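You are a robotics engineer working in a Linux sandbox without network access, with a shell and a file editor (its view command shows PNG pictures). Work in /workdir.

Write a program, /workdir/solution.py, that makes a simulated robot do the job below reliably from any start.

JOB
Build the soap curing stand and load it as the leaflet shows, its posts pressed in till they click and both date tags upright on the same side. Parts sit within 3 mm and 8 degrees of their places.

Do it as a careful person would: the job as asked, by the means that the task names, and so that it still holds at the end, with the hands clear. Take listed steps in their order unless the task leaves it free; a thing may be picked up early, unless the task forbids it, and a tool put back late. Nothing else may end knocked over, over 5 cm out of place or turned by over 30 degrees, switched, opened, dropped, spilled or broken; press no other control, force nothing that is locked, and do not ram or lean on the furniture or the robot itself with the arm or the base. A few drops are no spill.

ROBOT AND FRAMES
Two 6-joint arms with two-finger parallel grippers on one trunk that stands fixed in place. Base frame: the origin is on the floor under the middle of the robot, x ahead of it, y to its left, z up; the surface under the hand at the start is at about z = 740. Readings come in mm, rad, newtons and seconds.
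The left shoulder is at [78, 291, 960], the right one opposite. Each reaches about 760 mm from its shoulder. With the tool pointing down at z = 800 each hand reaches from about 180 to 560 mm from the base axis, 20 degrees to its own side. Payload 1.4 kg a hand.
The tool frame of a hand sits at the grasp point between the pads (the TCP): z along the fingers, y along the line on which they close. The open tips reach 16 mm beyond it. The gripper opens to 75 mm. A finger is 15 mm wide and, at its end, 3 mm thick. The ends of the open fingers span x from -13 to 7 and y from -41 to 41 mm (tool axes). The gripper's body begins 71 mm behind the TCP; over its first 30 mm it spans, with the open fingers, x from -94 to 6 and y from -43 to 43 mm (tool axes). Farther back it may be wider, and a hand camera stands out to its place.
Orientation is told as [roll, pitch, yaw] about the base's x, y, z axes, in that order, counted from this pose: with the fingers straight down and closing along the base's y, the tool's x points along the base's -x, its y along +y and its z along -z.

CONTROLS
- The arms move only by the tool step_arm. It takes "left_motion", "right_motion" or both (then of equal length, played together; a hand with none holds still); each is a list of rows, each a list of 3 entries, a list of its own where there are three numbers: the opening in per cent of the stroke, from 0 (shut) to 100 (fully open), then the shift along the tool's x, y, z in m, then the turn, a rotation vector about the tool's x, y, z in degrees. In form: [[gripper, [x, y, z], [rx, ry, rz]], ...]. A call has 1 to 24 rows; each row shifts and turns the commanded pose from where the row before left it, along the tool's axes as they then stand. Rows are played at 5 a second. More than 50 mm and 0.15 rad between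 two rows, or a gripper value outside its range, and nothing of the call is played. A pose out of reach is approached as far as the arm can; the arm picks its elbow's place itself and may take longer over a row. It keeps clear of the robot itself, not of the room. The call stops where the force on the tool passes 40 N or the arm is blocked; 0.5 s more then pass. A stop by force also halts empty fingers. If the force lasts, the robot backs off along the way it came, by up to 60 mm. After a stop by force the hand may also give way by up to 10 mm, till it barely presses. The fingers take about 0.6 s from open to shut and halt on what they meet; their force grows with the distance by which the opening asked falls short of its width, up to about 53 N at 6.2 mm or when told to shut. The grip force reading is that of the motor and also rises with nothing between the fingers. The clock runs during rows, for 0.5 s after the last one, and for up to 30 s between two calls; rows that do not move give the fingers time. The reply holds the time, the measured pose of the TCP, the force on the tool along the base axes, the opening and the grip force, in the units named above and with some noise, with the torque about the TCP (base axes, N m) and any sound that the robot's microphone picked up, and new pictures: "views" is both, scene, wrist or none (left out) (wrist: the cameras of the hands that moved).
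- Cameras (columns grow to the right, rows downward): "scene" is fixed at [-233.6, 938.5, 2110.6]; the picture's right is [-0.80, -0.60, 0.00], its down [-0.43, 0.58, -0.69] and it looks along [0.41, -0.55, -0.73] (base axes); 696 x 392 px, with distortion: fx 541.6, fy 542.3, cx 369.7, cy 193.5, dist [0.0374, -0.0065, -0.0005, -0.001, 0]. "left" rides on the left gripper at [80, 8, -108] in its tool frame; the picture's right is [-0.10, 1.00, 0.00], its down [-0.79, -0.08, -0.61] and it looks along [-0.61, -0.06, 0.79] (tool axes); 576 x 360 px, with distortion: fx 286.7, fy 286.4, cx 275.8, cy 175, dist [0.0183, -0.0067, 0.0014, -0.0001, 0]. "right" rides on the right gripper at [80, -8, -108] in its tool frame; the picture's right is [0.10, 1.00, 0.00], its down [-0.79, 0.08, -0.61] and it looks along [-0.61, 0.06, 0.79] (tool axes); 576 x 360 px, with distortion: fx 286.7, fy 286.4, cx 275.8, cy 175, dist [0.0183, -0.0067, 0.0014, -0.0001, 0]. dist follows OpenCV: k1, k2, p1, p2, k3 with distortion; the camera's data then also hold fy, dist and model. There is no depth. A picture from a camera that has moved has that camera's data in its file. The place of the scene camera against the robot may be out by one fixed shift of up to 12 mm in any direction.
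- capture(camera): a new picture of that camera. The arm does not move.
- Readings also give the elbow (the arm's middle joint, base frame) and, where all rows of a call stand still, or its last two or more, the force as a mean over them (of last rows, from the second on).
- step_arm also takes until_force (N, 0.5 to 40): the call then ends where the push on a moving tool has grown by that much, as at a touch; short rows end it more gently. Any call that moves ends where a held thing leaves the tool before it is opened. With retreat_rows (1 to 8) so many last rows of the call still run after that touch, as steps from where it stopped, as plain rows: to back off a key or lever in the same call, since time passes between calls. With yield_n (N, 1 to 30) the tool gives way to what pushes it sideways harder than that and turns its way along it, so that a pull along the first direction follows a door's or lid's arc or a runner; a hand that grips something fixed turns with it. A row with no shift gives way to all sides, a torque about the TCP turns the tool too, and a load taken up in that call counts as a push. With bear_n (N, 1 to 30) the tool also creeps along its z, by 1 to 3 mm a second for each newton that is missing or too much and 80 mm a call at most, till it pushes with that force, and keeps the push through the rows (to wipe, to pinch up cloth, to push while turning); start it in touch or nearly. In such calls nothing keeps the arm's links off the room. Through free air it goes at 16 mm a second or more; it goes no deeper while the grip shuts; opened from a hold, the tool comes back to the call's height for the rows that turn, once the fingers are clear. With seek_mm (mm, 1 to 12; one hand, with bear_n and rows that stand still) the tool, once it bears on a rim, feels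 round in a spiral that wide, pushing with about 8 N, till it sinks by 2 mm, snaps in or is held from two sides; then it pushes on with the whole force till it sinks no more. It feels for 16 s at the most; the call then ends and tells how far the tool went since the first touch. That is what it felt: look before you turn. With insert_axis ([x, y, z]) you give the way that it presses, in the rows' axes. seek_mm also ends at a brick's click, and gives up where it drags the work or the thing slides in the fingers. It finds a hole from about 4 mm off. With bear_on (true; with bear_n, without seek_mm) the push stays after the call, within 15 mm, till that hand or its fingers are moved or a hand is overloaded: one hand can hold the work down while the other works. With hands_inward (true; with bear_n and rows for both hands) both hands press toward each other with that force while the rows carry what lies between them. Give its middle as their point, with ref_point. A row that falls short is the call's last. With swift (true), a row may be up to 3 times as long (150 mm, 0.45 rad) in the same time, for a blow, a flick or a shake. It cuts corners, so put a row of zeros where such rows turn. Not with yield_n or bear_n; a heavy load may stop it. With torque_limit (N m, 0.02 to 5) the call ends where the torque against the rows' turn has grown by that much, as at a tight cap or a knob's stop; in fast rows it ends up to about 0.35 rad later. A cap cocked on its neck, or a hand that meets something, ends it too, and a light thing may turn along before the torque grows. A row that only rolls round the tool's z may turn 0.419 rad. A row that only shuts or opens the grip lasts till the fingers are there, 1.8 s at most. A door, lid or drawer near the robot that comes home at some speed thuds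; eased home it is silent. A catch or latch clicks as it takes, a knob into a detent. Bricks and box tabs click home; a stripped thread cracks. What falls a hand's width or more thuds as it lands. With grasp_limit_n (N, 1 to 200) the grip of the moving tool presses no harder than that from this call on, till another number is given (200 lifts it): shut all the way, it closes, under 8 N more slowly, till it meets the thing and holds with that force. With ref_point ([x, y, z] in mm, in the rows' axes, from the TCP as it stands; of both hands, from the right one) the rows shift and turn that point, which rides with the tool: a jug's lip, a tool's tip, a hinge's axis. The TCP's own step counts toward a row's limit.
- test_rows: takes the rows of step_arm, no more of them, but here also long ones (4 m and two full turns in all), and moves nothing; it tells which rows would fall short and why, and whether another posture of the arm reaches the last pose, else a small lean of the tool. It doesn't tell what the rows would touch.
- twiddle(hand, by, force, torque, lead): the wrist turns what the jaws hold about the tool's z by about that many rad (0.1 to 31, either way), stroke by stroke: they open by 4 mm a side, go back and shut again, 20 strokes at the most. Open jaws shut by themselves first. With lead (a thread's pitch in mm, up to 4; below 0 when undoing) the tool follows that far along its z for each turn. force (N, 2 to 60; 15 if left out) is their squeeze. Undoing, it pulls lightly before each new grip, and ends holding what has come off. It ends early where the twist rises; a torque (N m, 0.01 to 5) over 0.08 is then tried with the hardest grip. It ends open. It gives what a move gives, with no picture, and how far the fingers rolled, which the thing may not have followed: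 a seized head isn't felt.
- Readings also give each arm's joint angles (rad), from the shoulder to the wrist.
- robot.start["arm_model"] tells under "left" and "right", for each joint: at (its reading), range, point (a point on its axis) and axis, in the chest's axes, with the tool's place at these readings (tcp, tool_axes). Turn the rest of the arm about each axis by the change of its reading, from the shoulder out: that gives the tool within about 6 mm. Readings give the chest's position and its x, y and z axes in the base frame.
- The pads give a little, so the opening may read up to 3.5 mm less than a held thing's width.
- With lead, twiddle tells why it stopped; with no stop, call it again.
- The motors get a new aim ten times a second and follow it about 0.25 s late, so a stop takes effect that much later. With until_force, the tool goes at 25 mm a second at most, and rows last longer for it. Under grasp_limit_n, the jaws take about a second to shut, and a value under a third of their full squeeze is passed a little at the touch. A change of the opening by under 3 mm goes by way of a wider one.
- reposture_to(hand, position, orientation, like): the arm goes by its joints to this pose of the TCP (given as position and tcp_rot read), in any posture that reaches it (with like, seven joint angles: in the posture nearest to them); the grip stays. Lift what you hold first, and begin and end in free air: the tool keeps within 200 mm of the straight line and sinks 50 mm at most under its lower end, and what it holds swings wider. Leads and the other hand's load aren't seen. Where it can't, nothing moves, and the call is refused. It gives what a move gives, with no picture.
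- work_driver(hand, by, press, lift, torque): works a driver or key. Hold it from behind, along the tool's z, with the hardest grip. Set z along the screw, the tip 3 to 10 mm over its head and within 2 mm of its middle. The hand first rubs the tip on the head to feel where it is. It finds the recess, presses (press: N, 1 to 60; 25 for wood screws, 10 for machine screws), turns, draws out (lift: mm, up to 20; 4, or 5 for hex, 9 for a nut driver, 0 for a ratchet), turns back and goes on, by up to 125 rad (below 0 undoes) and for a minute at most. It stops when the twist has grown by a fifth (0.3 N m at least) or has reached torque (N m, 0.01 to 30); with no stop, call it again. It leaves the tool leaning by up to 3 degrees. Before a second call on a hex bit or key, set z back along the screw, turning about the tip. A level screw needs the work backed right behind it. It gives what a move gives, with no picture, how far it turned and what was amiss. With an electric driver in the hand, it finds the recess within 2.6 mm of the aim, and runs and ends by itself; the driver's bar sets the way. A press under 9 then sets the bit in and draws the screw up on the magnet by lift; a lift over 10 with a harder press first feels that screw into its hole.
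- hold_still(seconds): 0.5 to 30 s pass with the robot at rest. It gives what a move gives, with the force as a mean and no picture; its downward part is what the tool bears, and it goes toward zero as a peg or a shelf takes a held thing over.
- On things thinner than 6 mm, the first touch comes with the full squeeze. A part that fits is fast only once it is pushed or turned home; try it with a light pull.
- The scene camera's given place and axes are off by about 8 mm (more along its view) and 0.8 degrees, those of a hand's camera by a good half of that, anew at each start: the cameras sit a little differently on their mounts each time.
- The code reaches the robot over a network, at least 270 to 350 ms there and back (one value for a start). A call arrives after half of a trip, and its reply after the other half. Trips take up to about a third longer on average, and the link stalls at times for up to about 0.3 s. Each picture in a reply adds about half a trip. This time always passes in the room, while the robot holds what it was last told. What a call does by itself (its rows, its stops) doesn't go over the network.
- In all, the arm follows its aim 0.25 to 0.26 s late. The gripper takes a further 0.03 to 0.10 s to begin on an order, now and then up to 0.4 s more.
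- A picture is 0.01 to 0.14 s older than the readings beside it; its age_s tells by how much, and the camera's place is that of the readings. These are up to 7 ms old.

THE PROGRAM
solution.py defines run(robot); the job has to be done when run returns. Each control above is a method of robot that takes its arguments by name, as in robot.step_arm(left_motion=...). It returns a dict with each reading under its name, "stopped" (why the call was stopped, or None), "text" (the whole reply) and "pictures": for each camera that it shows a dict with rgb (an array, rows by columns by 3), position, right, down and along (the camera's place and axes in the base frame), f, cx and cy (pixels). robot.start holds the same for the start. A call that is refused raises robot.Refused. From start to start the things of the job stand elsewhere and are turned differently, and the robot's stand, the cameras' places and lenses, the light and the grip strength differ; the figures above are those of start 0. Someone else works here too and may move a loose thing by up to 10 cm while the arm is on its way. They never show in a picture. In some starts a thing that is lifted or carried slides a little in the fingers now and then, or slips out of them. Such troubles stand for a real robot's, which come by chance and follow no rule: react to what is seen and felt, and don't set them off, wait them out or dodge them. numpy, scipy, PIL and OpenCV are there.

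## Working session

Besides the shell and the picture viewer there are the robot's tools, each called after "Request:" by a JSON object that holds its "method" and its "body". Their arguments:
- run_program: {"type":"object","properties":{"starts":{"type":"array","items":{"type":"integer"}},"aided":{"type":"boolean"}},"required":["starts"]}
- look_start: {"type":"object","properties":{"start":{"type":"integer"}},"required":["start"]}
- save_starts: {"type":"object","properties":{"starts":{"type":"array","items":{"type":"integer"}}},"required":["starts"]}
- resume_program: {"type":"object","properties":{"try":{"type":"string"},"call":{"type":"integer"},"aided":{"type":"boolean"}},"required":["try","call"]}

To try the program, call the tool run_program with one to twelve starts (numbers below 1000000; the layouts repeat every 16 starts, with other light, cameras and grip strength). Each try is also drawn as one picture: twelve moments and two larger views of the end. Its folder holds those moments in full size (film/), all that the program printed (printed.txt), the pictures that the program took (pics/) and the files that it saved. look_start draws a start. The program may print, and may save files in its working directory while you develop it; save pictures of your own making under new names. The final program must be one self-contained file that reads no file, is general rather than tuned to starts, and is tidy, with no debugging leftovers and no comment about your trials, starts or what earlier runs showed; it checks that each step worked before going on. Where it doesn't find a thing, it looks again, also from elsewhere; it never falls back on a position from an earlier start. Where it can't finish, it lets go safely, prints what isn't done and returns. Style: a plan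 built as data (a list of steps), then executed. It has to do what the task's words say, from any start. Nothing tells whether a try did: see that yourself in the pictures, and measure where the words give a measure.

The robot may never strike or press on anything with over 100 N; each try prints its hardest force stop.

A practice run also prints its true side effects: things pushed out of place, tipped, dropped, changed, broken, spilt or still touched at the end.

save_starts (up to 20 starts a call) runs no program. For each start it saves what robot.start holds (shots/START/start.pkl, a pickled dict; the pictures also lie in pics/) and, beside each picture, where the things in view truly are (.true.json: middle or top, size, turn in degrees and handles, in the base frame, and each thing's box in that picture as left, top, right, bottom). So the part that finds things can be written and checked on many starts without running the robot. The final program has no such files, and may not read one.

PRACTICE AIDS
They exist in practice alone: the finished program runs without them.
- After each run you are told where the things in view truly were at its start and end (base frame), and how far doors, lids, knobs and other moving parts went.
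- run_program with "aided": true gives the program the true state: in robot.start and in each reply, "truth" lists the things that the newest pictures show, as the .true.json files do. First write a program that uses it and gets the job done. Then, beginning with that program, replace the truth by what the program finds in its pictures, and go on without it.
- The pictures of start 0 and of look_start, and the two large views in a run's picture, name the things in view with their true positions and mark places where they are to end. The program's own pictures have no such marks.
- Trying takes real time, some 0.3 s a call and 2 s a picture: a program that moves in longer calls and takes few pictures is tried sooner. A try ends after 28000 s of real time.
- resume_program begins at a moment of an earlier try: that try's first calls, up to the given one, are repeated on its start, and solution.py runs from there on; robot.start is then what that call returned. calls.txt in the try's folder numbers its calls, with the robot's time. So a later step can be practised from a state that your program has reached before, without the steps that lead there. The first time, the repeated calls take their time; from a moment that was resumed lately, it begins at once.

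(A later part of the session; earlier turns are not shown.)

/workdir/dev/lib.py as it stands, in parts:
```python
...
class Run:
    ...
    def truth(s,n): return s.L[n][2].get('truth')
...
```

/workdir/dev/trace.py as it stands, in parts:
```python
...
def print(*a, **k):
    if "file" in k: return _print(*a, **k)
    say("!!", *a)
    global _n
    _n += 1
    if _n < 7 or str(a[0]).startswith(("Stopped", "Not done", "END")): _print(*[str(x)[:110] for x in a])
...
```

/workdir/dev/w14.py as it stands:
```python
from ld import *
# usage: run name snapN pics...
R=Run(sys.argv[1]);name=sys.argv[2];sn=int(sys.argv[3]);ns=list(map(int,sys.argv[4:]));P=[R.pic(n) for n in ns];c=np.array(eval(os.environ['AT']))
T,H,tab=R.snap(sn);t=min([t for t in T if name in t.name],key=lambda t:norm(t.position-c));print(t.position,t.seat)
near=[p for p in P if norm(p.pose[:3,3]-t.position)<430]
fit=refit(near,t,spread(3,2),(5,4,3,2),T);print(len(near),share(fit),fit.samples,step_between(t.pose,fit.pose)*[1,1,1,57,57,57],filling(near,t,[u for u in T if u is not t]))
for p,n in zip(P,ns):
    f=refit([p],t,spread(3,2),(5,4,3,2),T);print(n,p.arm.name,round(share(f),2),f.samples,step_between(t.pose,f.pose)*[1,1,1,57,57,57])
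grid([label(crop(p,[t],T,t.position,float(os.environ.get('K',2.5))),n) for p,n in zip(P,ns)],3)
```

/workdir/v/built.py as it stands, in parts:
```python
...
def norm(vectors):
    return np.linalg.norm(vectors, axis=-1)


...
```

```bash
cd /workdir; grep -n "MOVE\|!!\|MISLAY\|STOCK\|FOUND" runs/029_start80/log.txt | cut -c1-230 | sed -n 1,60p
```

```text
43:  FOUND [('honey soap', [516.0, -307.0, 770.0], [0.0, 0.0, 1.0], False), ('honey soap', [416.0, -280.0, 771.0], [-0.0, -0.01, 1.0], False), ('honey soap', [519.0, -476.0, 771.0], [0.01, -0.01, 1.0], False), ('rose soap', [503.0
45:MOVE charcoal soap [ 396.5 -339.4  770.7] right w22 lean 14>15 askew 0 cost 0.6 SEAT [ 534.2 -150.9  789. ]
73:MOVE clay soap [ 385.2 -521.6  766.1] right w22 lean 14>15 askew 0 cost 0.5 SEAT [ 534.2 -193.4  789. ]
102:MOVE clay soap [552.1 154.  771.7] right w22 lean 51>52 askew 0 cost 1.5 SEAT [ 534.3 -108.4  789. ]
128:MOVE charcoal soap [692.8 231.7 763.5] left w22 lean 44>45 askew 0 cost 1.6 SEAT [534.5  48.8 789. ]
157:MOVE clay soap [367.3 388.  768.3] left w22 lean 16>22 askew 0 cost 1.6 SEAT [534.5   6.3 789. ]
186:MOVE charcoal soap [ 726.4 -336.1  760.3] right w22 lean 52>52 askew -10 cost 3.5 SEAT [534.4 -36.3 789. ]
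227:  STOCK [('base', 0), ('deck', 1), ('honey ', 1), ('clay s', 'S'), ('clay s', 'S'), ('clay s', 'S'), ('charco', 'S'), ('charco', 'S'), ('charco', 'S')]
228:MOVE blue tag [ 345.8 -422.8  767.8] right w3 lean 9>10 askew 0 cost 0.7 SEAT [498.2 -72.2 784. ]
265:  STOCK [('base', 0), ('deck', 1), ('honey ', 0), ('clay s', 'S'), ('clay s', 'S'), ('clay s', 'S'), ('charco', 'S'), ('charco', 'S'), ('charco', 'S'), ('blue t', 'S')]
266:MOVE post [346.6 157.5 802. ] right w18 lean 22>22 askew 0 cost 0.1 SEAT [ 568.1 -234.5  805. ]
301:MOVE post [347.1 314.7 802. ] left w18 lean 22>22 askew 0 cost 0.5 SEAT [568.6  89.7 805. ]
328:MOVE post [346.7 262.1 802.2] left w18 lean 15>14 askew 0 cost 0.1 SEAT [500.6  89.9 805. ]
352:MOVE post [346.4 209.6 802.3] right w18 lean 29>29 askew 0 cost 1.4 SEAT [ 500.1 -234.3  805. ]
383:  MISLAY clay soap [ 534.2 -193.4  789. ]
384:  MISLAY charcoal soap [ 534.2 -150.9  789. ]
385:  STOCK [('base', 0), ('deck', 0), ('post', 'S'), ('post', 'S'), ('post', 'S'), ('clay s', 'S'), ('clay s', 'S'), ('clay s', 'L'), ('charco', 'S'), ('charco', 'S'), ('charco', 'L'), ('blue t', 'S')]
390:  MISLAY post [ 500.1 -234.3  805. ]
391:  STOCK [('base', 0), ('deck', 2), ('post', 'S'), ('post', 'L'), ('honey ', 2), ('honey ', 2), ('clay s', 'S'), ('orange', 1), ('clay s', 'L'), ('charco', 'L')]
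398:  STOCK [('base', 0), ('deck', 2), ('post', 'S'), ('honey ', 1), ('honey ', 1), ('clay s', 'S'), ('clay s', 'S'), ('charco', 'S'), ('blue t', 'S'), ('orange', 1), ('clay s', 'L'), ('charco', 'L'), ('post', 'L')]
399:  FOUND [] lost ['clay soap', 'charcoal soap', 'post']
407:  STOCK [('base', 0), ('deck', 0), ('post', 'S'), ('post', 'S'), ('honey ', 1), ('honey ', 1), ('clay s', 'S'), ('clay s', 'S'), ('charco', 'S'), ('charco', 'S'), ('blue t', 'S'), ('clay s', 'L'), ('charco', 'L'), ('post', 'L'
408:  FOUND [('clay soap', [534.0, -184.0, 786.0], [-0.01, -0.86, 0.52], False), ('post', [617.0, -229.0, 800.0], [-0.51, 0.06, 0.86], False)] lost ['charcoal soap']
413:!! Trying again: the arm was stopped on its way
421:  STOCK [('base', 0), ('deck', 0), ('post', 'S'), ('post', 'S'), ('honey ', 0), ('honey ', 0), ('clay s', 'S'), ('clay s', 'S'), ('charco', 'S'), ('charco', 'S'), ('blue t', 'S'), ('clay s', 2), ('post', 0), ('charco', 'L')]
422:  FOUND [('charcoal soap', [533.0, -142.0, 787.0], [-0.02, -0.8, 0.59], False)] lost []
423:MOVE clay soap [ 532.  -184.3  786.3] right w70 lean 7>-52 askew 0 cost 10.5 STAGE [ 414.3 -357.3  771. ]
449:MOVE clay soap [ 413.8 -360.7  771.8] right w22 lean 22>22 askew 0 cost 0.7 SEAT [ 534.2 -193.4  789. ]
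475:MOVE charcoal soap [ 533.5 -141.6  787.3] right w70 lean 8>-45 askew 0 cost 7.7 STAGE [ 414.3 -357.3  771. ]
501:MOVE charcoal soap [ 414.9 -357.1  772.2] right w22 lean 15>15 askew 0 cost 0.5 SEAT [ 534.2 -150.9  789. ]
527:MOVE post [ 617.1 -228.8  799.6] right w18 lean 29>0 askew 0 cost 0.5 SEAT [ 500.1 -234.3  805. ]
530:  MISLAY post [ 617.1 -228.8  799.6]
531:!! Trying again: the post is not seen in its place
539:  STOCK [('base', 0), ('deck', 1), ('post', 'S'), ('honey ', 1), ('clay s', 'S'), ('clay s', 'S'), ('charco', 'S'), ('post', 'L')]
540:  FOUND [('post', [608.0, -170.0, 748.0], [-1.0, 0.01, -0.01], False)] lost []
545:  STOCK [('base', 0), ('deck', 0), ('post', 'S'), ('clay s', 'S'), ('clay s', 'S'), ('charco', 'S'), ('clay s', 'S'), ('charco', 'S'), ('post', 1)]
546:!! Trying again: the post can't be taken
551:  STOCK [('base', 0), ('deck', 1), ('post', 'S'), ('honey ', 1), ('clay s', 'S'), ('charco', 'S'), ('clay s', 'S'), ('charco', 'S'), ('post', 1)]
552:!! Trying again: the post can't be taken
557:  STOCK [('base', 0), ('deck', 1), ('post', 'S'), ('clay s', 'S'), ('clay s', 'S'), ('charco', 'S'), ('blue t', 'S'), ('clay s', 'S'), ('charco', 'S'), ('post', 0)]
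558:!! Trying again: the post can't be taken
563:  STOCK [('base', 0), ('post', 'S'), ('post', 'S'), ('post', 'S'), ('honey ', 0), ('clay s', 'S'), ('charco', 'S'), ('clay s', 'S'), ('charco', 'S')]
568:  STOCK [('base', 0), ('post', 'S'), ('post', 'S'), ('honey ', 0), ('clay s', 'S'), ('charco', 'S'), ('clay s', 'S'), ('charco', 'S')]
573:  STOCK [('base', 0), ('post', 'S'), ('post', 'S'), ('honey ', 1), ('clay s', 'S'), ('charco', 'S'), ('clay s', 'S'), ('charco', 'S')]
574:!! Trying again: the post can't be taken
579:  STOCK [('base', 0), ('post', 'S'), ('post', 'S'), ('honey ', 1), ('clay s', 'S'), ('clay s', 'S'), ('charco', 'S'), ('clay s', 'S'), ('charco', 'S')]
584:  STOCK [('base', 0), ('post', 'S'), ('post', 'S'), ('honey ', 0), ('clay s', 'S'), ('charco', 'S'), ('clay s', 'S'), ('charco', 'S')]
589:  STOCK [('base', 0), ('post', 'S'), ('post', 'S'), ('post', 'S'), ('honey ', 0), ('clay s', 'S'), ('charco', 'S'), ('clay s', 'S'), ('charco', 'S')]
590:!! Trying again: the post can't be taken
595:  STOCK [('base', 0), ('post', 'S'), ('post', 'S'), ('post', 'S'), ('honey ', 1), ('clay s', 'S'), ('charco', 'S'), ('clay s', 'S'), ('charco', 'S')]
600:  STOCK [('base', 0), ('post', 'S'), ('post', 'S'), ('honey ', 1), ('clay s', 'S'), ('charco', 'S'), ('clay s', 'S'), ('charco', 'S')]
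605:  STOCK [('base', 0), ('post', 'S'), ('post', 'S'), ('honey ', 1), ('clay s', 'S'), ('charco', 'S'), ('clay s', 'S'), ('charco', 'S')]
606:!! Trying again: the post can't be taken
611:  STOCK [('base', 0), ('post', 'S'), ('post', 'S'), ('post', 'S'), ('honey ', 1), ('clay s', 'S'), ('clay s', 'S'), ('charco', 'S'), ('clay s', 'S'), ('charco', 'S')]
616:  STOCK [('base', 0), ('post', 'S'), ('post', 'S'), ('honey ', 0), ('clay s', 'S'), ('charco', 'S'), ('clay s', 'S'), ('charco', 'S')]
621:  STOCK [('base', 0), ('post', 'S'), ('post', 'S'), ('honey ', 1), ('clay s', 'S'), ('charco', 'S'), ('clay s', 'S'), ('charco', 'S')]
622:!! Trying again: the post can't be taken
627:  STOCK [('base', 0), ('post', 'S'), ('post', 'S'), ('post', 'S'), ('honey ', 0), ('clay s', 'S'), ('charco', 'S'), ('clay s', 'S'), ('charco', 'S')]
632:  STOCK [('base', 0), ('post', 'S'), ('post', 'S'), ('honey ', 1), ('clay s', 'S'), ('charco', 'S'), ('clay s', 'S'), ('charco', 'S')]
637:  STOCK [('base', 0), ('post', 'S'), ('post', 'S'), ('post', 'S'), ('honey ', 0), ('clay s', 'S'), ('charco', 'S'), ('clay s', 'S'), ('charco', 'S')]
```

```bash
cd /workdir; grep -n "MOVE honey\|STOCK" runs/029_start90/log.txt | cut -c1-230
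```

```text
227:  STOCK [('base', 0), ('deck', 1), ('clay s', 'S'), ('clay s', 'S'), ('clay s', 'S'), ('charco', 'S'), ('charco', 'S')]
234:  STOCK [('base', 0), ('deck', 2), ('rose s', 1), ('clay s', 'S'), ('clay s', 'S'), ('charco', 'S'), ('charco', 'S')]
271:  STOCK [('base', 0), ('deck', 1), ('rose s', 2), ('rose s', 2), ('clay s', 'S'), ('clay s', 'S'), ('clay s', 'S'), ('charco', 'S'), ('charco', 'S'), ('charco', 'S'), ('blue t', 'S')]
398:  STOCK [('base', 0), ('deck', 2), ('post', 'S'), ('post', 'S'), ('post', 'S'), ('post', 'S'), ('rose s', 3), ('clay s', 'S'), ('clay s', 'S'), ('clay s', 'S'), ('charco', 'S'), ('charco', 'S'), ('charco', 'S'), ('blue t', 'S'
430:  STOCK [('base', 0), ('deck', 'S')]
461:MOVE honey soap [ 455.3 -519.   766.2] right w22 lean 45>45 askew 0 cost 1.6 SEAT [584.9 -58.6 879. ]
523:MOVE honey soap [ 733.7 -313.2  763.7] right w22 lean 53>52 askew 0 cost 1.9 SEAT [585.   56.1 879. ]
555:MOVE honey soap [ 660.4 -428.5  764.2] right w22 lean 52>52 askew 30 cost 4.1 SEAT [ 584.9 -143.6  879. ]
648:  STOCK [('deck', 'S'), ('honey ', 'S'), ('honey ', 'S'), ('honey ', 'S'), ('rose s', 'S'), ('rose s', 'S'), ('rose s', 'S')]
685:  STOCK [('base', 0), ('deck', 'S'), ('honey ', 'S'), ('honey ', 'S'), ('honey ', 'S'), ('rose s', 'S'), ('rose s', 'S'), ('rose s', 'S'), ('orange', 'S')]
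690:  STOCK [('base', 0), ('deck', 'S'), ('honey ', 'S'), ('honey ', 'S'), ('honey ', 'S'), ('rose s', 'S'), ('rose s', 'S'), ('rose s', 'S'), ('orange', 'S')]
```

```bash
cd /workdir; grep -n "MOVE\|!!\|MISLAY\|STOCK\|FOUND" runs/029_start84/log.txt | cut -c1-200 | sed -n 20,75p
```

```text
476:  STOCK [('base', 0), ('deck', 2), ('post', 'S'), ('post', 'S'), ('post', 'S'), ('clay s', 'S'), ('clay s', 'S'), ('clay s', 'S'), ('charco', 'S'), ('charco', 'S'), ('charco', 'S'), ('blue t', 'S'
481:  STOCK [('base', 0), ('post', 'S'), ('post', 'S'), ('rose s', 4), ('clay s', 'S'), ('charco', 'S'), ('charco', 'S'), ('blue t', 'S')]
482:MOVE deck [ 442.9 -121.7  746. ] right w10 lean 36>37 askew 0 cost 0.8 SEAT [ 584.7 -121.8  846. ]
515:  STOCK [('deck', 'S')]
516:MOVE honey soap [ 634.4 -404.7  769.6] right w22 lean 30>30 askew 0 cost 0.7 SEAT [ 584.8 -242.9  879. ]
543:MOVE honey soap [ 554.1 -511.6  771.4] right w22 lean 38>37 askew 0 cost 1.1 SEAT [ 584.8 -157.9  879. ]
577:MOVE rose soap [617.8 137.9 770.6] left w22 lean 44>45 askew 0 cost 1.6 SEAT [584.6  -0.7 879. ]
605:MOVE rose soap [538.5 350.3 766.1] left w22 lean 52>52 askew 0 cost 2.2 SEAT [584.7 -85.8 879. ]
638:MOVE honey soap [ 634.7 -478.   770.5] right w22 lean 53>52 askew -10 cost 3.0 SEAT [584.7 -43.2 879. ]
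673:MOVE rose soap [586.1 334.1 769.8] left w70 lean 29>30 askew 0 cost 6.4 STAGE [ 434.7 -136.8  771. ]
701:MOVE rose soap [ 435.8 -138.3  772.4] right w22 lean 29>30 askew 0 cost 1.2 SEAT [ 584.8 -200.4  879. ]
734:  MISLAY honey soap [ 584.8 -242.9  879. ]
735:  STOCK [('deck', 'S'), ('honey ', 'L'), ('honey ', 'S'), ('honey ', 'S'), ('rose s', 'S'), ('rose s', 'S'), ('rose s', 'S')]
742:  STOCK [('deck', 'S'), ('honey ', 'S'), ('honey ', 'S'), ('rose s', 'S'), ('rose s', 'S'), ('honey ', 'S')]
743:  FOUND [] lost []
748:  MISLAY honey soap [ 584.8 -242.9  879. ]
749:  STOCK [('deck', 'S'), ('honey ', 'S'), ('honey ', 'S'), ('rose s', 'S'), ('rose s', 'S'), ('rose s', 'S'), ('honey ', 'L')]
756:  STOCK [('deck', 'S'), ('honey ', 'S'), ('honey ', 'S'), ('rose s', 'S'), ('rose s', 'S'), ('honey ', 'S')]
757:  FOUND [] lost []
762:  MISLAY honey soap [ 584.8 -242.9  879. ]
763:  STOCK [('deck', 'S'), ('honey ', 'S'), ('honey ', 'S'), ('rose s', 'S'), ('rose s', 'S'), ('rose s', 'S'), ('honey ', 'L')]
770:  STOCK [('deck', 'S'), ('honey ', 'S'), ('honey ', 'S'), ('rose s', 'S'), ('rose s', 'S'), ('honey ', 'S')]
771:  FOUND [] lost []
776:  MISLAY honey soap [ 584.8 -242.9  879. ]
777:  STOCK [('deck', 'S'), ('honey ', 'S'), ('honey ', 'S'), ('rose s', 'S'), ('rose s', 'S'), ('rose s', 'S'), ('honey ', 'L')]
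784:  STOCK [('deck', 'S'), ('honey ', 'S'), ('honey ', 'S'), ('rose s', 'S'), ('rose s', 'S'), ('honey ', 'S')]
785:  FOUND [] lost []
790:  MISLAY honey soap [ 584.8 -242.9  879. ]
791:  STOCK [('deck', 'S'), ('honey ', 'S'), ('honey ', 'S'), ('rose s', 'S'), ('rose s', 'S'), ('rose s', 'S'), ('honey ', 'L')]
798:  STOCK [('deck', 'S'), ('honey ', 'S'), ('honey ', 'S'), ('rose s', 'S'), ('rose s', 'S'), ('honey ', 'S')]
799:  FOUND [] lost []
804:  MISLAY honey soap [ 584.8 -242.9  879. ]
805:  STOCK [('deck', 'S'), ('honey ', 'S'), ('honey ', 'S'), ('rose s', 'S'), ('rose s', 'S'), ('rose s', 'S'), ('honey ', 'L')]
812:  STOCK [('deck', 'S'), ('honey ', 'S'), ('honey ', 'S'), ('rose s', 'S'), ('rose s', 'S'), ('honey ', 'S')]
813:  FOUND [] lost []
818:  MISLAY honey soap [ 584.8 -157.9  879. ]
819:  MISLAY honey soap [ 584.8 -242.9  879. ]
820:  STOCK [('deck', 'S'), ('honey ', 'L'), ('honey ', 'S'), ('rose s', 'S'), ('rose s', 'S'), ('rose s', 'S'), ('honey ', 'L')]
827:  STOCK [('deck', 'S'), ('honey ', 'S'), ('rose s', 'S'), ('rose s', 'S'), ('rose s', 'S'), ('honey ', 'S'), ('honey ', 'L')]
828:  FOUND [] lost ['honey soap']
836:  STOCK [('deck', 'S'), ('honey ', 'S'), ('rose s', 'S'), ('rose s', 'S'), ('honey ', 'S'), ('honey ', 'S')]
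837:  FOUND [] lost []
842:  MISLAY honey soap [ 584.8 -242.9  879. ]
843:  STOCK [('deck', 'S'), ('honey ', 'S'), ('rose s', 'S'), ('rose s', 'S'), ('rose s', 'S'), ('honey ', 'S'), ('honey ', 'L')]
850:  STOCK [('deck', 'S'), ('honey ', 'S'), ('rose s', 'S'), ('rose s', 'S'), ('honey ', 'S'), ('honey ', 'S')]
851:  FOUND [] lost []
856:  MISLAY honey soap [ 584.8 -242.9  879. ]
857:  STOCK [('deck', 'S'), ('honey ', 'S'), ('rose s', 'S'), ('rose s', 'S'), ('rose s', 'S'), ('honey ', 'S'), ('honey ', 'L')]
864:  STOCK [('deck', 'S'), ('honey ', 'S'), ('rose s', 'S'), ('rose s', 'S'), ('honey ', 'S'), ('honey ', 'S')]
865:  FOUND [] lost []
870:  MISLAY honey soap [ 584.8 -242.9  879. ]
871:  STOCK [('deck', 'S'), ('honey ', 'S'), ('rose s', 'S'), ('rose s', 'S'), ('rose s', 'S'), ('honey ', 'S'), ('honey ', 'L')]
878:  STOCK [('deck', 'S'), ('honey ', 'S'), ('rose s', 'S'), ('rose s', 'S'), ('honey ', 'S'), ('honey ', 'S')]
879:  FOUND [] lost []
884:  MISLAY honey soap [ 584.8 -242.9  879. ]
885:  STOCK [('deck', 'S'), ('honey ', 'S'), ('rose s', 'S'), ('rose s', 'S'), ('rose s', 'S'), ('honey ', 'S'), ('honey ', 'L')]
```

```bash
cd /workdir; sed -n 352,392p runs/029_start80/log.txt | cut -c1-200; sed -n 409,414p runs/029_start80/log.txt | cut -c1-250
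```

```text
MOVE post [346.4 209.6 802.3] right w18 lean 29>29 askew 0 cost 1.4 SEAT [ 500.1 -234.3  805. ]
   #237 t519/563/78 l n21  [ 169.5  511.2 1022.4] F [-1.2 -1.8 -2.1] w 25.6 0.0  
   #238 t524/566/78 r n24  [387.8 130.9 940.2] F [-2.9 -4.6 -1.1] w 40.2 0.0  
   #239 t527/568/78 r n9  [336.7 201.9 879.5] F [-0.1  2.   0.6] w 40.2 0.0  
   #240 picture right
  confirm post [ 3.1  3.1  1.7 -0.   0.7 -0. ] share 0.43 n80
   #241 t531/570/79 r n13 until=18 [353.7 213.8 817.2] F [-2.  -3.2  1.1] w 40.2 0.1  
   #242 t532/571/79 r n1 grasp=50 [354.4 215.  817.1] F [-1.7 -3.5  0.1] w 16.8 53.3  
   #243 t534/573/79 r n4  [353.5 213.  838.9] F [-0.9 -1.8 -0.7] w 16.8 52.9  
   #244 t540/577/79 r n24  [ 507.5 -186.4  923.5] F [ 2.3  0.1 -0.5] w 16.8 53.1  
   #245 t542/579/79 r n5  [ 502.  -232.3  843.1] F [0.1 0.  1. ] w 16.8 52.6  
   #246 picture right
  load [-3.9  0.4  3.   1.2  0.8 -0. ] share 0.67 n67 rel [-1.7  2.2 30.1  1.1  1.1  0.6]
  tray [ 0.1  1.2 -1.4  0.1 -0.1  0. ]
   #247 t546/584/80 r n4  [ 502.3 -233.1  828.6] F [1.9 0.6 0.4] w 16.8 52.7  
   #248 t546/584/80 r n1  [ 503.2 -233.   828.1] F [-1.4  0.2  1.5] w 16.8 52.9  
   #249 t548/586/80 r n3  [ 503.8 -233.3  818.9] F [0.2 0.3 1.1] w 16.8 53.0  
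  sunk to 7 [ 0.5  0.1  7.4  0.1 -0.2 -0.3]
   #250 t550/588/80 r n2  [ 504.2 -233.6  814.3] F [-0.9  0.1  0.7] w 16.8 52.6  
  sunk to 2 [ 1.  -0.2  2.9  0.1 -0.1 -0.4]
   #251 t551/589/80 r n2  [ 504.3 -233.9  811. ] F [-3.3 -1.3  5.9] w 16.8 53.4  snap
  sunk to -3 [ 1.1 -0.5 -0.4  0.  -0.1 -0.3]
  HOME post -0.4 snap
   #252 t552/590/80 r n1  [ 504.1 -234.3  808.5] F [-1.2 -0.3  1.1] w 25.6 0.1  
   #253 t554/592/80 r n5  [ 496.4 -232.1  841.6] F [-2.3  0.1 -0.4] w 25.6 0.0  
   #254 picture right
  tray [ 1.   1.5 -1.1  0.1 -0.1  0.1]
   #255 t557/596/80 r n9  [457.3 -43.5 962.3] F [-3.7 -3.5 -2.3] w 8.2 53.1  pop
   #256 picture right
   #257 t562/599/80 r n15  [ 475.4 -126.4  959.5] F [-1.9  0.4 -1.5] w 8.2 53.3  
   #258 picture right
  MISLAY clay soap [ 534.2 -193.4  789. ]
  MISLAY charcoal soap [ 534.2 -150.9  789. ]
  STOCK [('base', 0), ('deck', 0), ('post', 'S'), ('post', 'S'), ('post', 'S'), ('clay s', 'S'), ('clay s', 'S'), ('clay s', 'L'), ('charco', 'S'), ('charco', 'S'), ('charco', 'L'), ('blue t', 'S')]
   #259 t564/602/81 r n7  [ 422.5 -245.7  959.5] F [-2.4  0.  -0.8] w 8.2 53.7  
   #260 picture right
   #261 t568/605/81 r n11  [ 450.2 -170.3  960.8] F [-4.  -2.5 -1.6] w 8.2 53.0  
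   #262 picture right
  MISLAY post [ 500.1 -234.3  805. ]
  STOCK [('base', 0), ('deck', 2), ('post', 'S'), ('post', 'L'), ('honey ', 2), ('honey ', 2), ('clay s', 'S'), ('orange', 1), ('clay s', 'L'), ('charco', 'L')]
   #263 t571/608/81 r n7  [ 450.  -167.8  939. ] F [3.5 1.6 0.4] w 8.2 53.4  
   #276 t611/655/95 r n6  [ 572.2 -201.   922.7] F [-4.   0.4  0.1] w 8.1 53.4  
   #277 picture right
   #278 t615/659/95 r n24  [ 529.1 -113.3  911.3] F [2.6 1.1 0.8] w 0.1 40.7 stopped in row 15 (right hand): the held thing left the tool; the commanded pose is now the measured one 
   #279 t617/659/95 r n4  [ 534.1 -133.5  912.4] F [4.  1.5 1.2] w 0.1 40.4  
!! Trying again: the arm was stopped on its way
   #280 t619/660/95 r n5  [ 453.4 -178.1  940. ] F [4.2 2.3 0.5] w 0.1 41.1  
```

```bash
cd /workdir; sed -n 555,650p runs/029_start90/log.txt | cut -c1-150 | grep -v picture
```

```text
MOVE honey soap [ 660.4 -428.5  764.2] right w22 lean 52>52 askew 30 cost 4.1 SEAT [ 584.9 -143.6  879. ]
   #376 t820/774/81 r n24  [ 635.5 -369.1  961.1] F [-7.  -0.4 -2. ] w 75.1 0.0  
   #377 t823/775/81 r n11  [ 642.9 -400.2  834.7] F [ 2.  -0.9  0.2] w 75.1 0.0  
  confirm honey soap [-1.3 -0.7  0.3 -0.6  0.4 -0.5] share 0.54 n73
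   #379 t827/777/81 r n13 until=18 [ 655.4 -420.3  779.4] F [-5.7  0.   0.9] w 75.1 0.2  
   #380 t830/779/81 r n1 grasp=40 [ 660.2 -419.9  779.4] F [5.9 0.1 1.3] w 21.4 35.7  
   #381 t831/781/81 r n4  [ 656.5 -419.8  798.9] F [ 0.4 -0.4 -2.2] w 21.4 35.5  
   #382 t837/785/81 r n24  [ 597.6 -185.8  958.2] F [ 4.3  1.5 -0.8] w 21.4 35.7  
   #383 t839/786/81 r n5  [ 570.1 -142.6  925.9] F [-0.3 -0.5  0.6] w 21.4 35.0  
  load [ 7.2  0.2 -4.9 -1.1 12.6 -0.3] share 0.82 n78 rel [ 3.6 -1.6 22.5 -1.6 13.3 -0.5]
  tray [ 0.2 -0.9 -3.2 -0.1  0.2 -0. ]
   #385 t845/795/84 r n12  [ 562.3 -142.4  915.4] F [ 2.6  0.5 -0.9] w 21.4 35.4  
  load [ 0.1 -0.   0.2  0.1 -0.   0.2] share 0.84 n78 rel [ 0.6  0.7 18.8  0.1  0.3  0.8]
  tray [-0.   1.6 -1.7 -0.1  0.2  0. ]
   #387 t846/797/84 r n1  [ 561.2 -141.4  915.4] F [-0.2 -0.6  0. ] w 21.4 35.9  
   #388 t847/797/84 r n1  [ 562.2 -141.6  915.2] F [-0.2  0.2  0.5] w 21.4 36.1  
   #389 t848/798/84 r n1  [ 561.7 -139.9  914.8] F [-2.7 -2.  -0.3] w 21.4 35.4  
   #390 t850/799/84 r n3  [ 562.4 -139.4  904.4] F [-1.  -0.2  0.9] w 21.4 35.5  
  sunk to 7 [ 1.   1.1  6.8 -0.2 -0.3 -0.2]
   #391 t851/800/84 r n2  [ 561.3 -139.1  899.4] F [ 0.  -1.2  1.2] w 21.4 35.8  
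  sunk to 2 [-0.1  1.3  1.8 -0.2 -0.2 -0.2]
   #392 t852/801/84 r n2  [ 564.  -139.5  898.1] F [-3.2 -1.1  2.7] w 21.4 35.9  
  sunk to -3 [ 2.9  1.   0.8  0.  -1.  -0.4]
  load [-0.1  0.  -0.1 -0.2  0.1 -0.2] share 0.77 n42 rel [ 3.2  1.   0.9 -0.2 -1.  -0.6]
  tray [-1.   1.9 -2.6  0.   0.2 -0.1]
  HOME honey soap 1.8 
   #394 t854/804/84 r n1  [ 564.4 -138.9  898.4] F [-3.  -2.   1.2] w 29.6 0.0  
   #395 t856/806/84 r n5  [ 546.6 -137.7  927. ] F [ 3.3  1.4 -1.1] w 29.6 0.1  
  tray [-0.3  2.  -2.5 -0.1  0.3 -0. ]
MOVE rose soap [626.7 213.9 769.5] left w70 lean 44>45 askew 0 cost 6.7 STAGE [433.   69.5 771. ]
   #397 t862/813/86 r n16  [ 248.2 -441.  1019.5] F [ 2.2 -0.8  2.1] w 29.6 0.0  
   #398 t867/815/86 l n18  [602.6 235.4 845.7] F [-4.3 -0.4  0.7] w 75.2 0.1  
  confirm rose soap [-2.7 -1.8 -1.2 -0.3  0.1  0.2] share 0.88 n78
   #400 t869/816/86 l n5 until=18 [607.2 229.3 822.7] F [-3.5  0.4  0.5] w 75.2 0.0  
  confirm rose soap [ 0.2 -0.1 -0.1  0.2  0.1  0.4] share 0.82 n78
   #402 t871/818/87 l n1  [607.1 226.3 818.4] F [-3.2  0.5  0.9] w 75.2 0.0  
   #403 t872/818/87 l n1  [609.5 227.3 819.2] F [-3.3  0.5  0.5] w 75.2 0.1  
   #404 t873/819/87 l n1  [609.1 227.4 818.7] F [ 2.3 -0.4  0.3] w 75.2 0.0  
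   #405 t875/820/87 l n6 until=18 [616.1 218.4 791.4] F [-3.9  0.1  2. ] w 75.2 0.1  
   #406 t877/821/87 l n1 grasp=40 [617.2 218.7 791.4] F [-0.8  0.3  1.5] w 69.4 34.1  
   #407 t878/822/87 l n4  [614.5 218.7 811.7] F [ 0.5  0.4 -2. ] w 69.4 33.6  
   #408 t883/826/87 l n20  [431.3  76.1 819.2] F [-2.3  0.1 -0.5] w 69.4 33.3  
  load [-0.1  1.6  0.1 -1.5  0.   0. ] share 0.71 n78 rel [ 1.5  2.9 29.7 -1.4 -0.3  0. ]
   #410 t886/829/87 l n7  [431.5  76.  796.5] F [-0.6 -0.4  0.2] w 69.4 33.6  
  sunk to 3 [ 2.3  2.8  7.3 -1.5 -0.3  0.1]
   #411 t887/830/87 l n2  [431.1  76.5 790.8] F [-0.8  0.   0.7] w 69.4 33.6  
  sunk to -3 [ 2.   3.3  1.7 -1.5 -0.3  0.1]
   #412 t888/831/87 l n1  [431.   76.1 791.1] F [-1.6  0.6 -1.3] w 69.4 34.1  
  sunk to -0 [ 1.9  2.9  2.  -1.5 -0.2 -0. ]
   #413 t889/831/87 l n1  [431.6  75.6 791.2] F [ 1.2 -1.2 -0.5] w 75.1 0.0  
   #414 t891/833/87 l n5  [432.9  89.6 824.5] F [ 0.4 -1.1 -2.3] w 75.1 0.1  
  confirm rose soap [ 0.5  1.4  0.8 -0.   0.4 -2.3] share 0.78 n78
MOVE rose soap [435.4  73.8 771.8] right w22 lean 29>30 askew 0 cost 1.2 SEAT [ 584.9 -101.1  879. ]
   #416 t897/836/87 l n22  [ 171.8  511.3 1019.4] F [ 0.  -0.5 -1. ] w 75.1 0.1  
   #417 t902/837/87 r n19  [407.3  85.  846.3] F [-3.3 -4.7 -0.8] w 43.5 0.0  
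  confirm rose soap [-2.2  0.2 -0.3  0.  -0.4  1.5] share 0.86 n78
   #419 t906/840/87 r n13 until=18 [426.7  80.  787.3] F [-1.6 -2.4  0.6] w 43.5 0.0  
   #420 t908/842/87 r n1 grasp=40 [427.4  80.3 786.3] F [-0.1  0.4 -0.2] w 21.1 32.9  
   #421 t909/843/87 r n4  [425.2  78.9 807.9] F [-0.9 -2.3 -2.4] w 21.1 32.9  
   #422 t915/847/88 r n24  [ 546.4  -83.5 1002.2] F [-5.9 -2.8 -3.9] w 21.1 33.2  
   #423 t917/848/88 r n8  [580.9 -98.4 928. ] F [-0.9 -0.1  0.3] w 21.1 33.1  
  load [-1.4 -0.1  2.4 -0.  -0.   0.1] share 0.81 n78 rel [-2.3 -0.8 33.7 -0.1 -0.  -0. ]
  tray [ 0.5  0.1 -1.4 -0.1  0.2  0.1]
   #425 t920/851/88 r n4  [584.3 -97.1 908.7] F [-0.1 -0.2 -0.1] w 21.1 32.9  
   #426 t921/852/88 r n3  [584.5 -97.1 898.7] F [-2.7 -1.6 -0.8] w 21.1 32.8  
  sunk to 7 [ 0.4  0.4  5.2 -0.  -0.1 -0.2]
   #427 t922/853/88 r n2  [585.4 -97.1 894.2] F [3.8 1.9 3.1] w 21.1 33.5  
  sunk to 2 [ 1.3  0.4  0.7  0.1 -0.3 -0.2]
   #428 t924/854/88 r n2  [585.5 -97.2 893.1] F [2.1 0.6 8. ] w 21.1 33.2  
  sunk to -3 [ 1.4  0.3 -0.5  0.  -0.4 -0.2]
  load [ 1.4  0.3 -0.8 -0.3 -0.1 -0.2] share 0.88 n45 rel [ 3.2  0.5 -1.  -0.3 -0.6 -0.4]
  tray [ 0.7 -0.4 -2.  -0.1  0.2  0.1]
  HOME rose soap -0.7 
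   #430 t926/857/88 r n1  [585.5 -97.4 894.3] F [-0.7  0.1  0.4] w 29.6 0.1  
   #431 t928/858/88 r n5  [577.9 -96.5 921.9] F [-2.2 -0.5 -1. ] w 29.6 0.0  
  tray [-0.1  2.  -0.9 -0.2  0.2  0.1]
   #433 t932/860/88 r n13  [ 466.2   -9.8 1015.3] F [3.5 2.8 1.7] w 0.1 42.9  
   #435 t935/862/88 r n10  [ 496.4 -101.3 1015.6] F [1.5 0.5 0.4] w 0.1 42.5  
  STOCK [('deck', 'S'), ('honey ', 'S'), ('honey ', 'S'), ('honey ', 'S'), ('rose s', 'S'), ('rose s', 'S'), ('rose s', 'S')]
MOVE orange tag [ 396.7 -283.2  766.7] right w3 lean 29>29 askew 0 cost 2.1 SEAT [546.5 -22.5 878.8]
   #437 t941/866/89 r n21  [ 398.7 -261.8  840.5] F [ 0.4  0.2 -0.6] w 25.0 0.1  
```

```bash
cd /workdir/dev; cat > w20.py <<'E'
from ld import *
R=Run(sys.argv[1]);name=sys.argv[2];c=np.array(eval(sys.argv[3]))
for n in range(int(sys.argv[4]),min(int(sys.argv[5]),len(R.L))):
    tr=R.truth(n) if R.L[n][0]=='capture' else None
    if tr:
        u=[u for u in tr if name in u['name'] and norm(np.array(u['centre'])-c)<float(os.environ.get('D',30))]
        print(n,[(x['centre'],x.get('tilt'),x['yaw']) for x in u])
E
timeout 100 python w20.py 029_start90 honey "(587,-143,880)" 380 470; AT="(585,-143,879)" K=3.5 timeout 200 python w14.py 029_start90 honey 436 393 396 424 432 434 436; cat ../src/50_room.py
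```

```text
384 []
386 [([586.0, -144.0, 902.0], 12, 91.0)]
393 [([588.0, -142.0, 886.0], 13, 90.0)]
396 [([589.0, -142.0, 885.0], 11, 89.0)]
399 [([589.0, -142.0, 885.0], 11, 89.0)]
401 [([589.0, -142.0, 885.0], 11, 89.0)]
409 [([589.0, -142.0, 885.0], 11, 89.0)]
415 [([589.0, -142.0, 885.0], 11, 89.0)]
418 [([589.0, -142.0, 885.0], 11, 89.0)]
424 [([589.0, -142.0, 885.0], 11, 89.0)]
429 [([589.0, -142.0, 885.0], 11, 89.0)]
432 [([589.0, -142.0, 885.0], 11, 89.0)]
434 [([589.0, -142.0, 885.0], 11, 89.0)]
436 [([589.0, -142.0, 885.0], 11, 89.0)]
438 [([589.0, -142.0, 885.0], 11, 89.0)]
444 [([589.0, -142.0, 885.0], 11, 89.0)]
447 [([589.0, -142.0, 885.0], 11, 89.0)]
454 [([589.0, -142.0, 885.0], 11, 89.0)]
457 [([589.0, -142.0, 885.0], 11, 89.0)]
460 [([589.0, -142.0, 885.0], 11, 89.0)]
462 [([589.0, -142.0, 885.0], 11, 89.0)]
464 [([589.0, -142.0, 885.0], 11, 89.0)]
466 [([589.0, -142.0, 885.0], 11, 89.0)]
[ 584.92 -143.61  879.  ] Seat(kind='soap', colour='honey', tray='deck', offset=(0, -121.1, np.float64(33.0)))
6 0.5559700715342221 267 [ 3.64  1.15  3.07  0.55 -7.31 -1.51] 0.9779411764705882
393 right 0.56 28 [ 0.57  1.9  -1.95  0.18 -0.37 -0.44]
396 right 0.88 45 [-0.46  2.22 -1.48 -0.29 -0.33 -0.63]
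424 right 0.26 46 [ 0.62 -0.62  0.37  0.54 -1.09 -3.57]
432 right 0.2 42 [ 1.38  1.2   1.15  0.51 -0.67 -2.7 ]
434 right 0.17 47 [ 0.8  -0.2   1.32  0.26 -0.07 -0.42]
436 right 0.37 43 [ 0.47 -0.13  1.22 -1.04 -0.36 -0.68]
# ------------------------------------------------------------------------- keeping clear

def hand_balls(opening):
    """The hand as balls (x, y, z, radius) in the tool frame."""
    body = [(x, y, z, 13) for x in np.linspace(-83, -4, 5) for y in (-33, -11, 11, 33) for z in (-76, -96)]
    motor = [(-44, 0, -122, 42), (-44, 0, -160, 42)]
    camera = [(87, 0, -117, 22)] + [(x, 0, -112, 10) for x in (18, 36, 54)]
    fingers = finger_points(opening)
    return np.vstack([np.c_[fingers, np.zeros(len(fingers))], body, motor, camera])


def surface_points(thing, spacing=14):
    """Points over the boxes of a thing, in its own frame."""
    points = []
    for centre, half in thing.shape.boxes:
        grid = np.array(list(itertools.product(*(np.linspace(-1, 1, 2 + int(2 * h / spacing)) for h in half))))
        points.append(centre + half * grid[abs(grid).max(1) == 1])
    return np.vstack(points)


class Obstacles:
    """Boxes to keep clear of. With grazing, the hand may brush the things."""

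    def __init__(self, things, fixtures=(), grazing=False):
        self.things, self.grazing = things, grazing
        boxes = [(thing.pose @ shift(centre), np.maximum(half - 4 * grazing, 1))
                 for thing in things for centre, half in thing.shape.boxes]
        poses, halves = zip(*(boxes + list(fixtures)))
        self.poses, self.halves = np.array(poses), np.array(halves, float)
        self.extent = (abs(self.poses[:, :3, :3]) @ self.halves[..., None])[..., 0]

    def gaps(self, points, radii=0.0, far=40.0):
        """How far each ball stays from the nearest box, up to far."""
        gaps = np.full(points.shape[:-1], far)
        radii = np.broadcast_to(radii, gaps.shape)
        cloud, centres = points.reshape(-1, 3), self.poses[:, :3, 3]
        away = np.maximum(cloud.min(0, initial=1e9) - centres, centres - cloud.max(0, initial=-1e9)) - self.extent
        some = away.max(1) < far + radii.max(initial=0)
        for pose, half, extent in zip(self.poses[some], self.halves[some], self.extent[some]):
            near = (abs(points - pose[:3, 3]) - extent).max(-1) < far + radii
            if near.any():
                beyond = abs((points[near] - pose[:3, 3]) @ pose[:3, :3]) - half
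                gap = norm(np.maximum(beyond, 0)) + np.minimum(beyond.max(1), 0) - radii[near]
                gaps[near] = np.minimum(gaps[near], gap)
        return gaps

    def clearance(self, arm, joints, balls, far=12.0):
        """The smallest gap of the hand, wrist and forearm for each row of joint readings."""
        tools = arm.true(joints)
        points = balls[:, :3] @ np.swapaxes(tools[:, :3, :3], 1, 2) + tools[:, None, :3, 3]
        elbow, end, wrist = np.split(arm.chain.links(arm.true_joints(joints)), 3, axis=1)
        forearm = end + (elbow - end) * np.array([[0], [0.25], [0.5], [0.75], [1]])
        motor = wrist + 58 * unit(np.cross(wrist - end, np.cross(Z, wrist - arm.chain.shoulder)))
        radii = np.r_[balls[:, 3], [45] * 5, 38]
        return self.gaps(np.concatenate([points, forearm, motor], 1), radii, far).min(1)


def raised(arm, joints, height, pull):
    """Joints that take the tool up to a height and nearer to the shoulder, as far as they can."""
    pose = arm.chain.forward(joints)
    inward = unit((arm.chain.shoulder - pose[:3, 3]) * (1, 1, 0))
    joints = arm.chain.solve(shift(max(0, height - pose[2, 3]) * Z + pull * inward) @ pose)[0]
    joints = joints + max(0, FOREARM_BEND + 0.45 - joints[2]) * np.array([0, -0.5, 1, -0.5, 0, 0])
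    return np.clip(joints, JOINT_LOW + 0.07, JOINT_HIGH - 0.07)


def eased(arm, corners, pace):
    """Joint readings along the corners, in rows that start and end gently, and the way gone.

    A nearly stretched arm goes slowly, since its elbow swings far for a short step.
    """
    fine = np.vstack([np.linspace(a, b, 30) for a, b in zip(corners, corners[1:])])
    poses = arm.chain.forward(fine)
    turned = np.linalg.norm(np.diff(poses[:, :3, :3], axis=0), axis=(1, 2)) * 215
    gone = np.r_[0, np.cumsum(np.maximum(norm(np.diff(poses[:, :3, 3], axis=0)), turned))]
    paces = np.minimum(pace, np.minimum(12 + gone, 6 + 0.5 * (gone[-1] - gone)))
    paces, marks = np.minimum(paces, 7 + 0.5 * arm.chain.solve(poses)[1]), [0.0]
    while marks[-1] < gone[-1] or len(marks) == 1:
        marks.append(min(gone[-1], marks[-1] + np.interp(marks[-1], gone, paces)))
    return np.stack([np.interp(marks, gone, column) for column in fine.T], 1), np.array(marks)


def route(arm, goal, obstacles, margin):
    """The lowest way to the goal joints that keeps the hand and its load clear of things."""
    balls = hand_balls(max(arm.width, arm.opening))
    if arm.load:
        points = carry(arm.hold, surface_points(arm.load))
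        balls = np.vstack([balls, np.c_[points, np.zeros(len(points))]])
    best = None
    for height, pull in ((0, 0), (880, 0), (920, 0), (960, 0), (960, 70), (1010, 0), (1010, 70), (1070, 100)):
        vias = [raised(arm, end, height, pull) for end in (arm.joints, goal)] if height else []
        way, gone = eased(arm, [arm.joints] + vias + [goal], 32 if arm.load else 40)
        gaps = obstacles.clearance(arm, np.vstack([way, (way[1:] + way[:-1]) / 2]), balls, margin + 2.0)
        gone = np.r_[gone, (gone[1:] + gone[:-1]) / 2]
        wanted = np.minimum(gaps[0] + 0.15 * gone, gaps[len(way) - 1] + 0.15 * (gone.max() - gone)) - 2
        lack = (np.minimum(wanted, margin) - gaps).max()
        if best is None or lack < best[0]:
            best = lack, way[1:], gaps.min() - min(gaps[0], gaps[len(way) - 1], 4)
        if lack <= 0:
            break
    if best[2] < -3:
        raise Trouble("no free way")
    return best[1]
```

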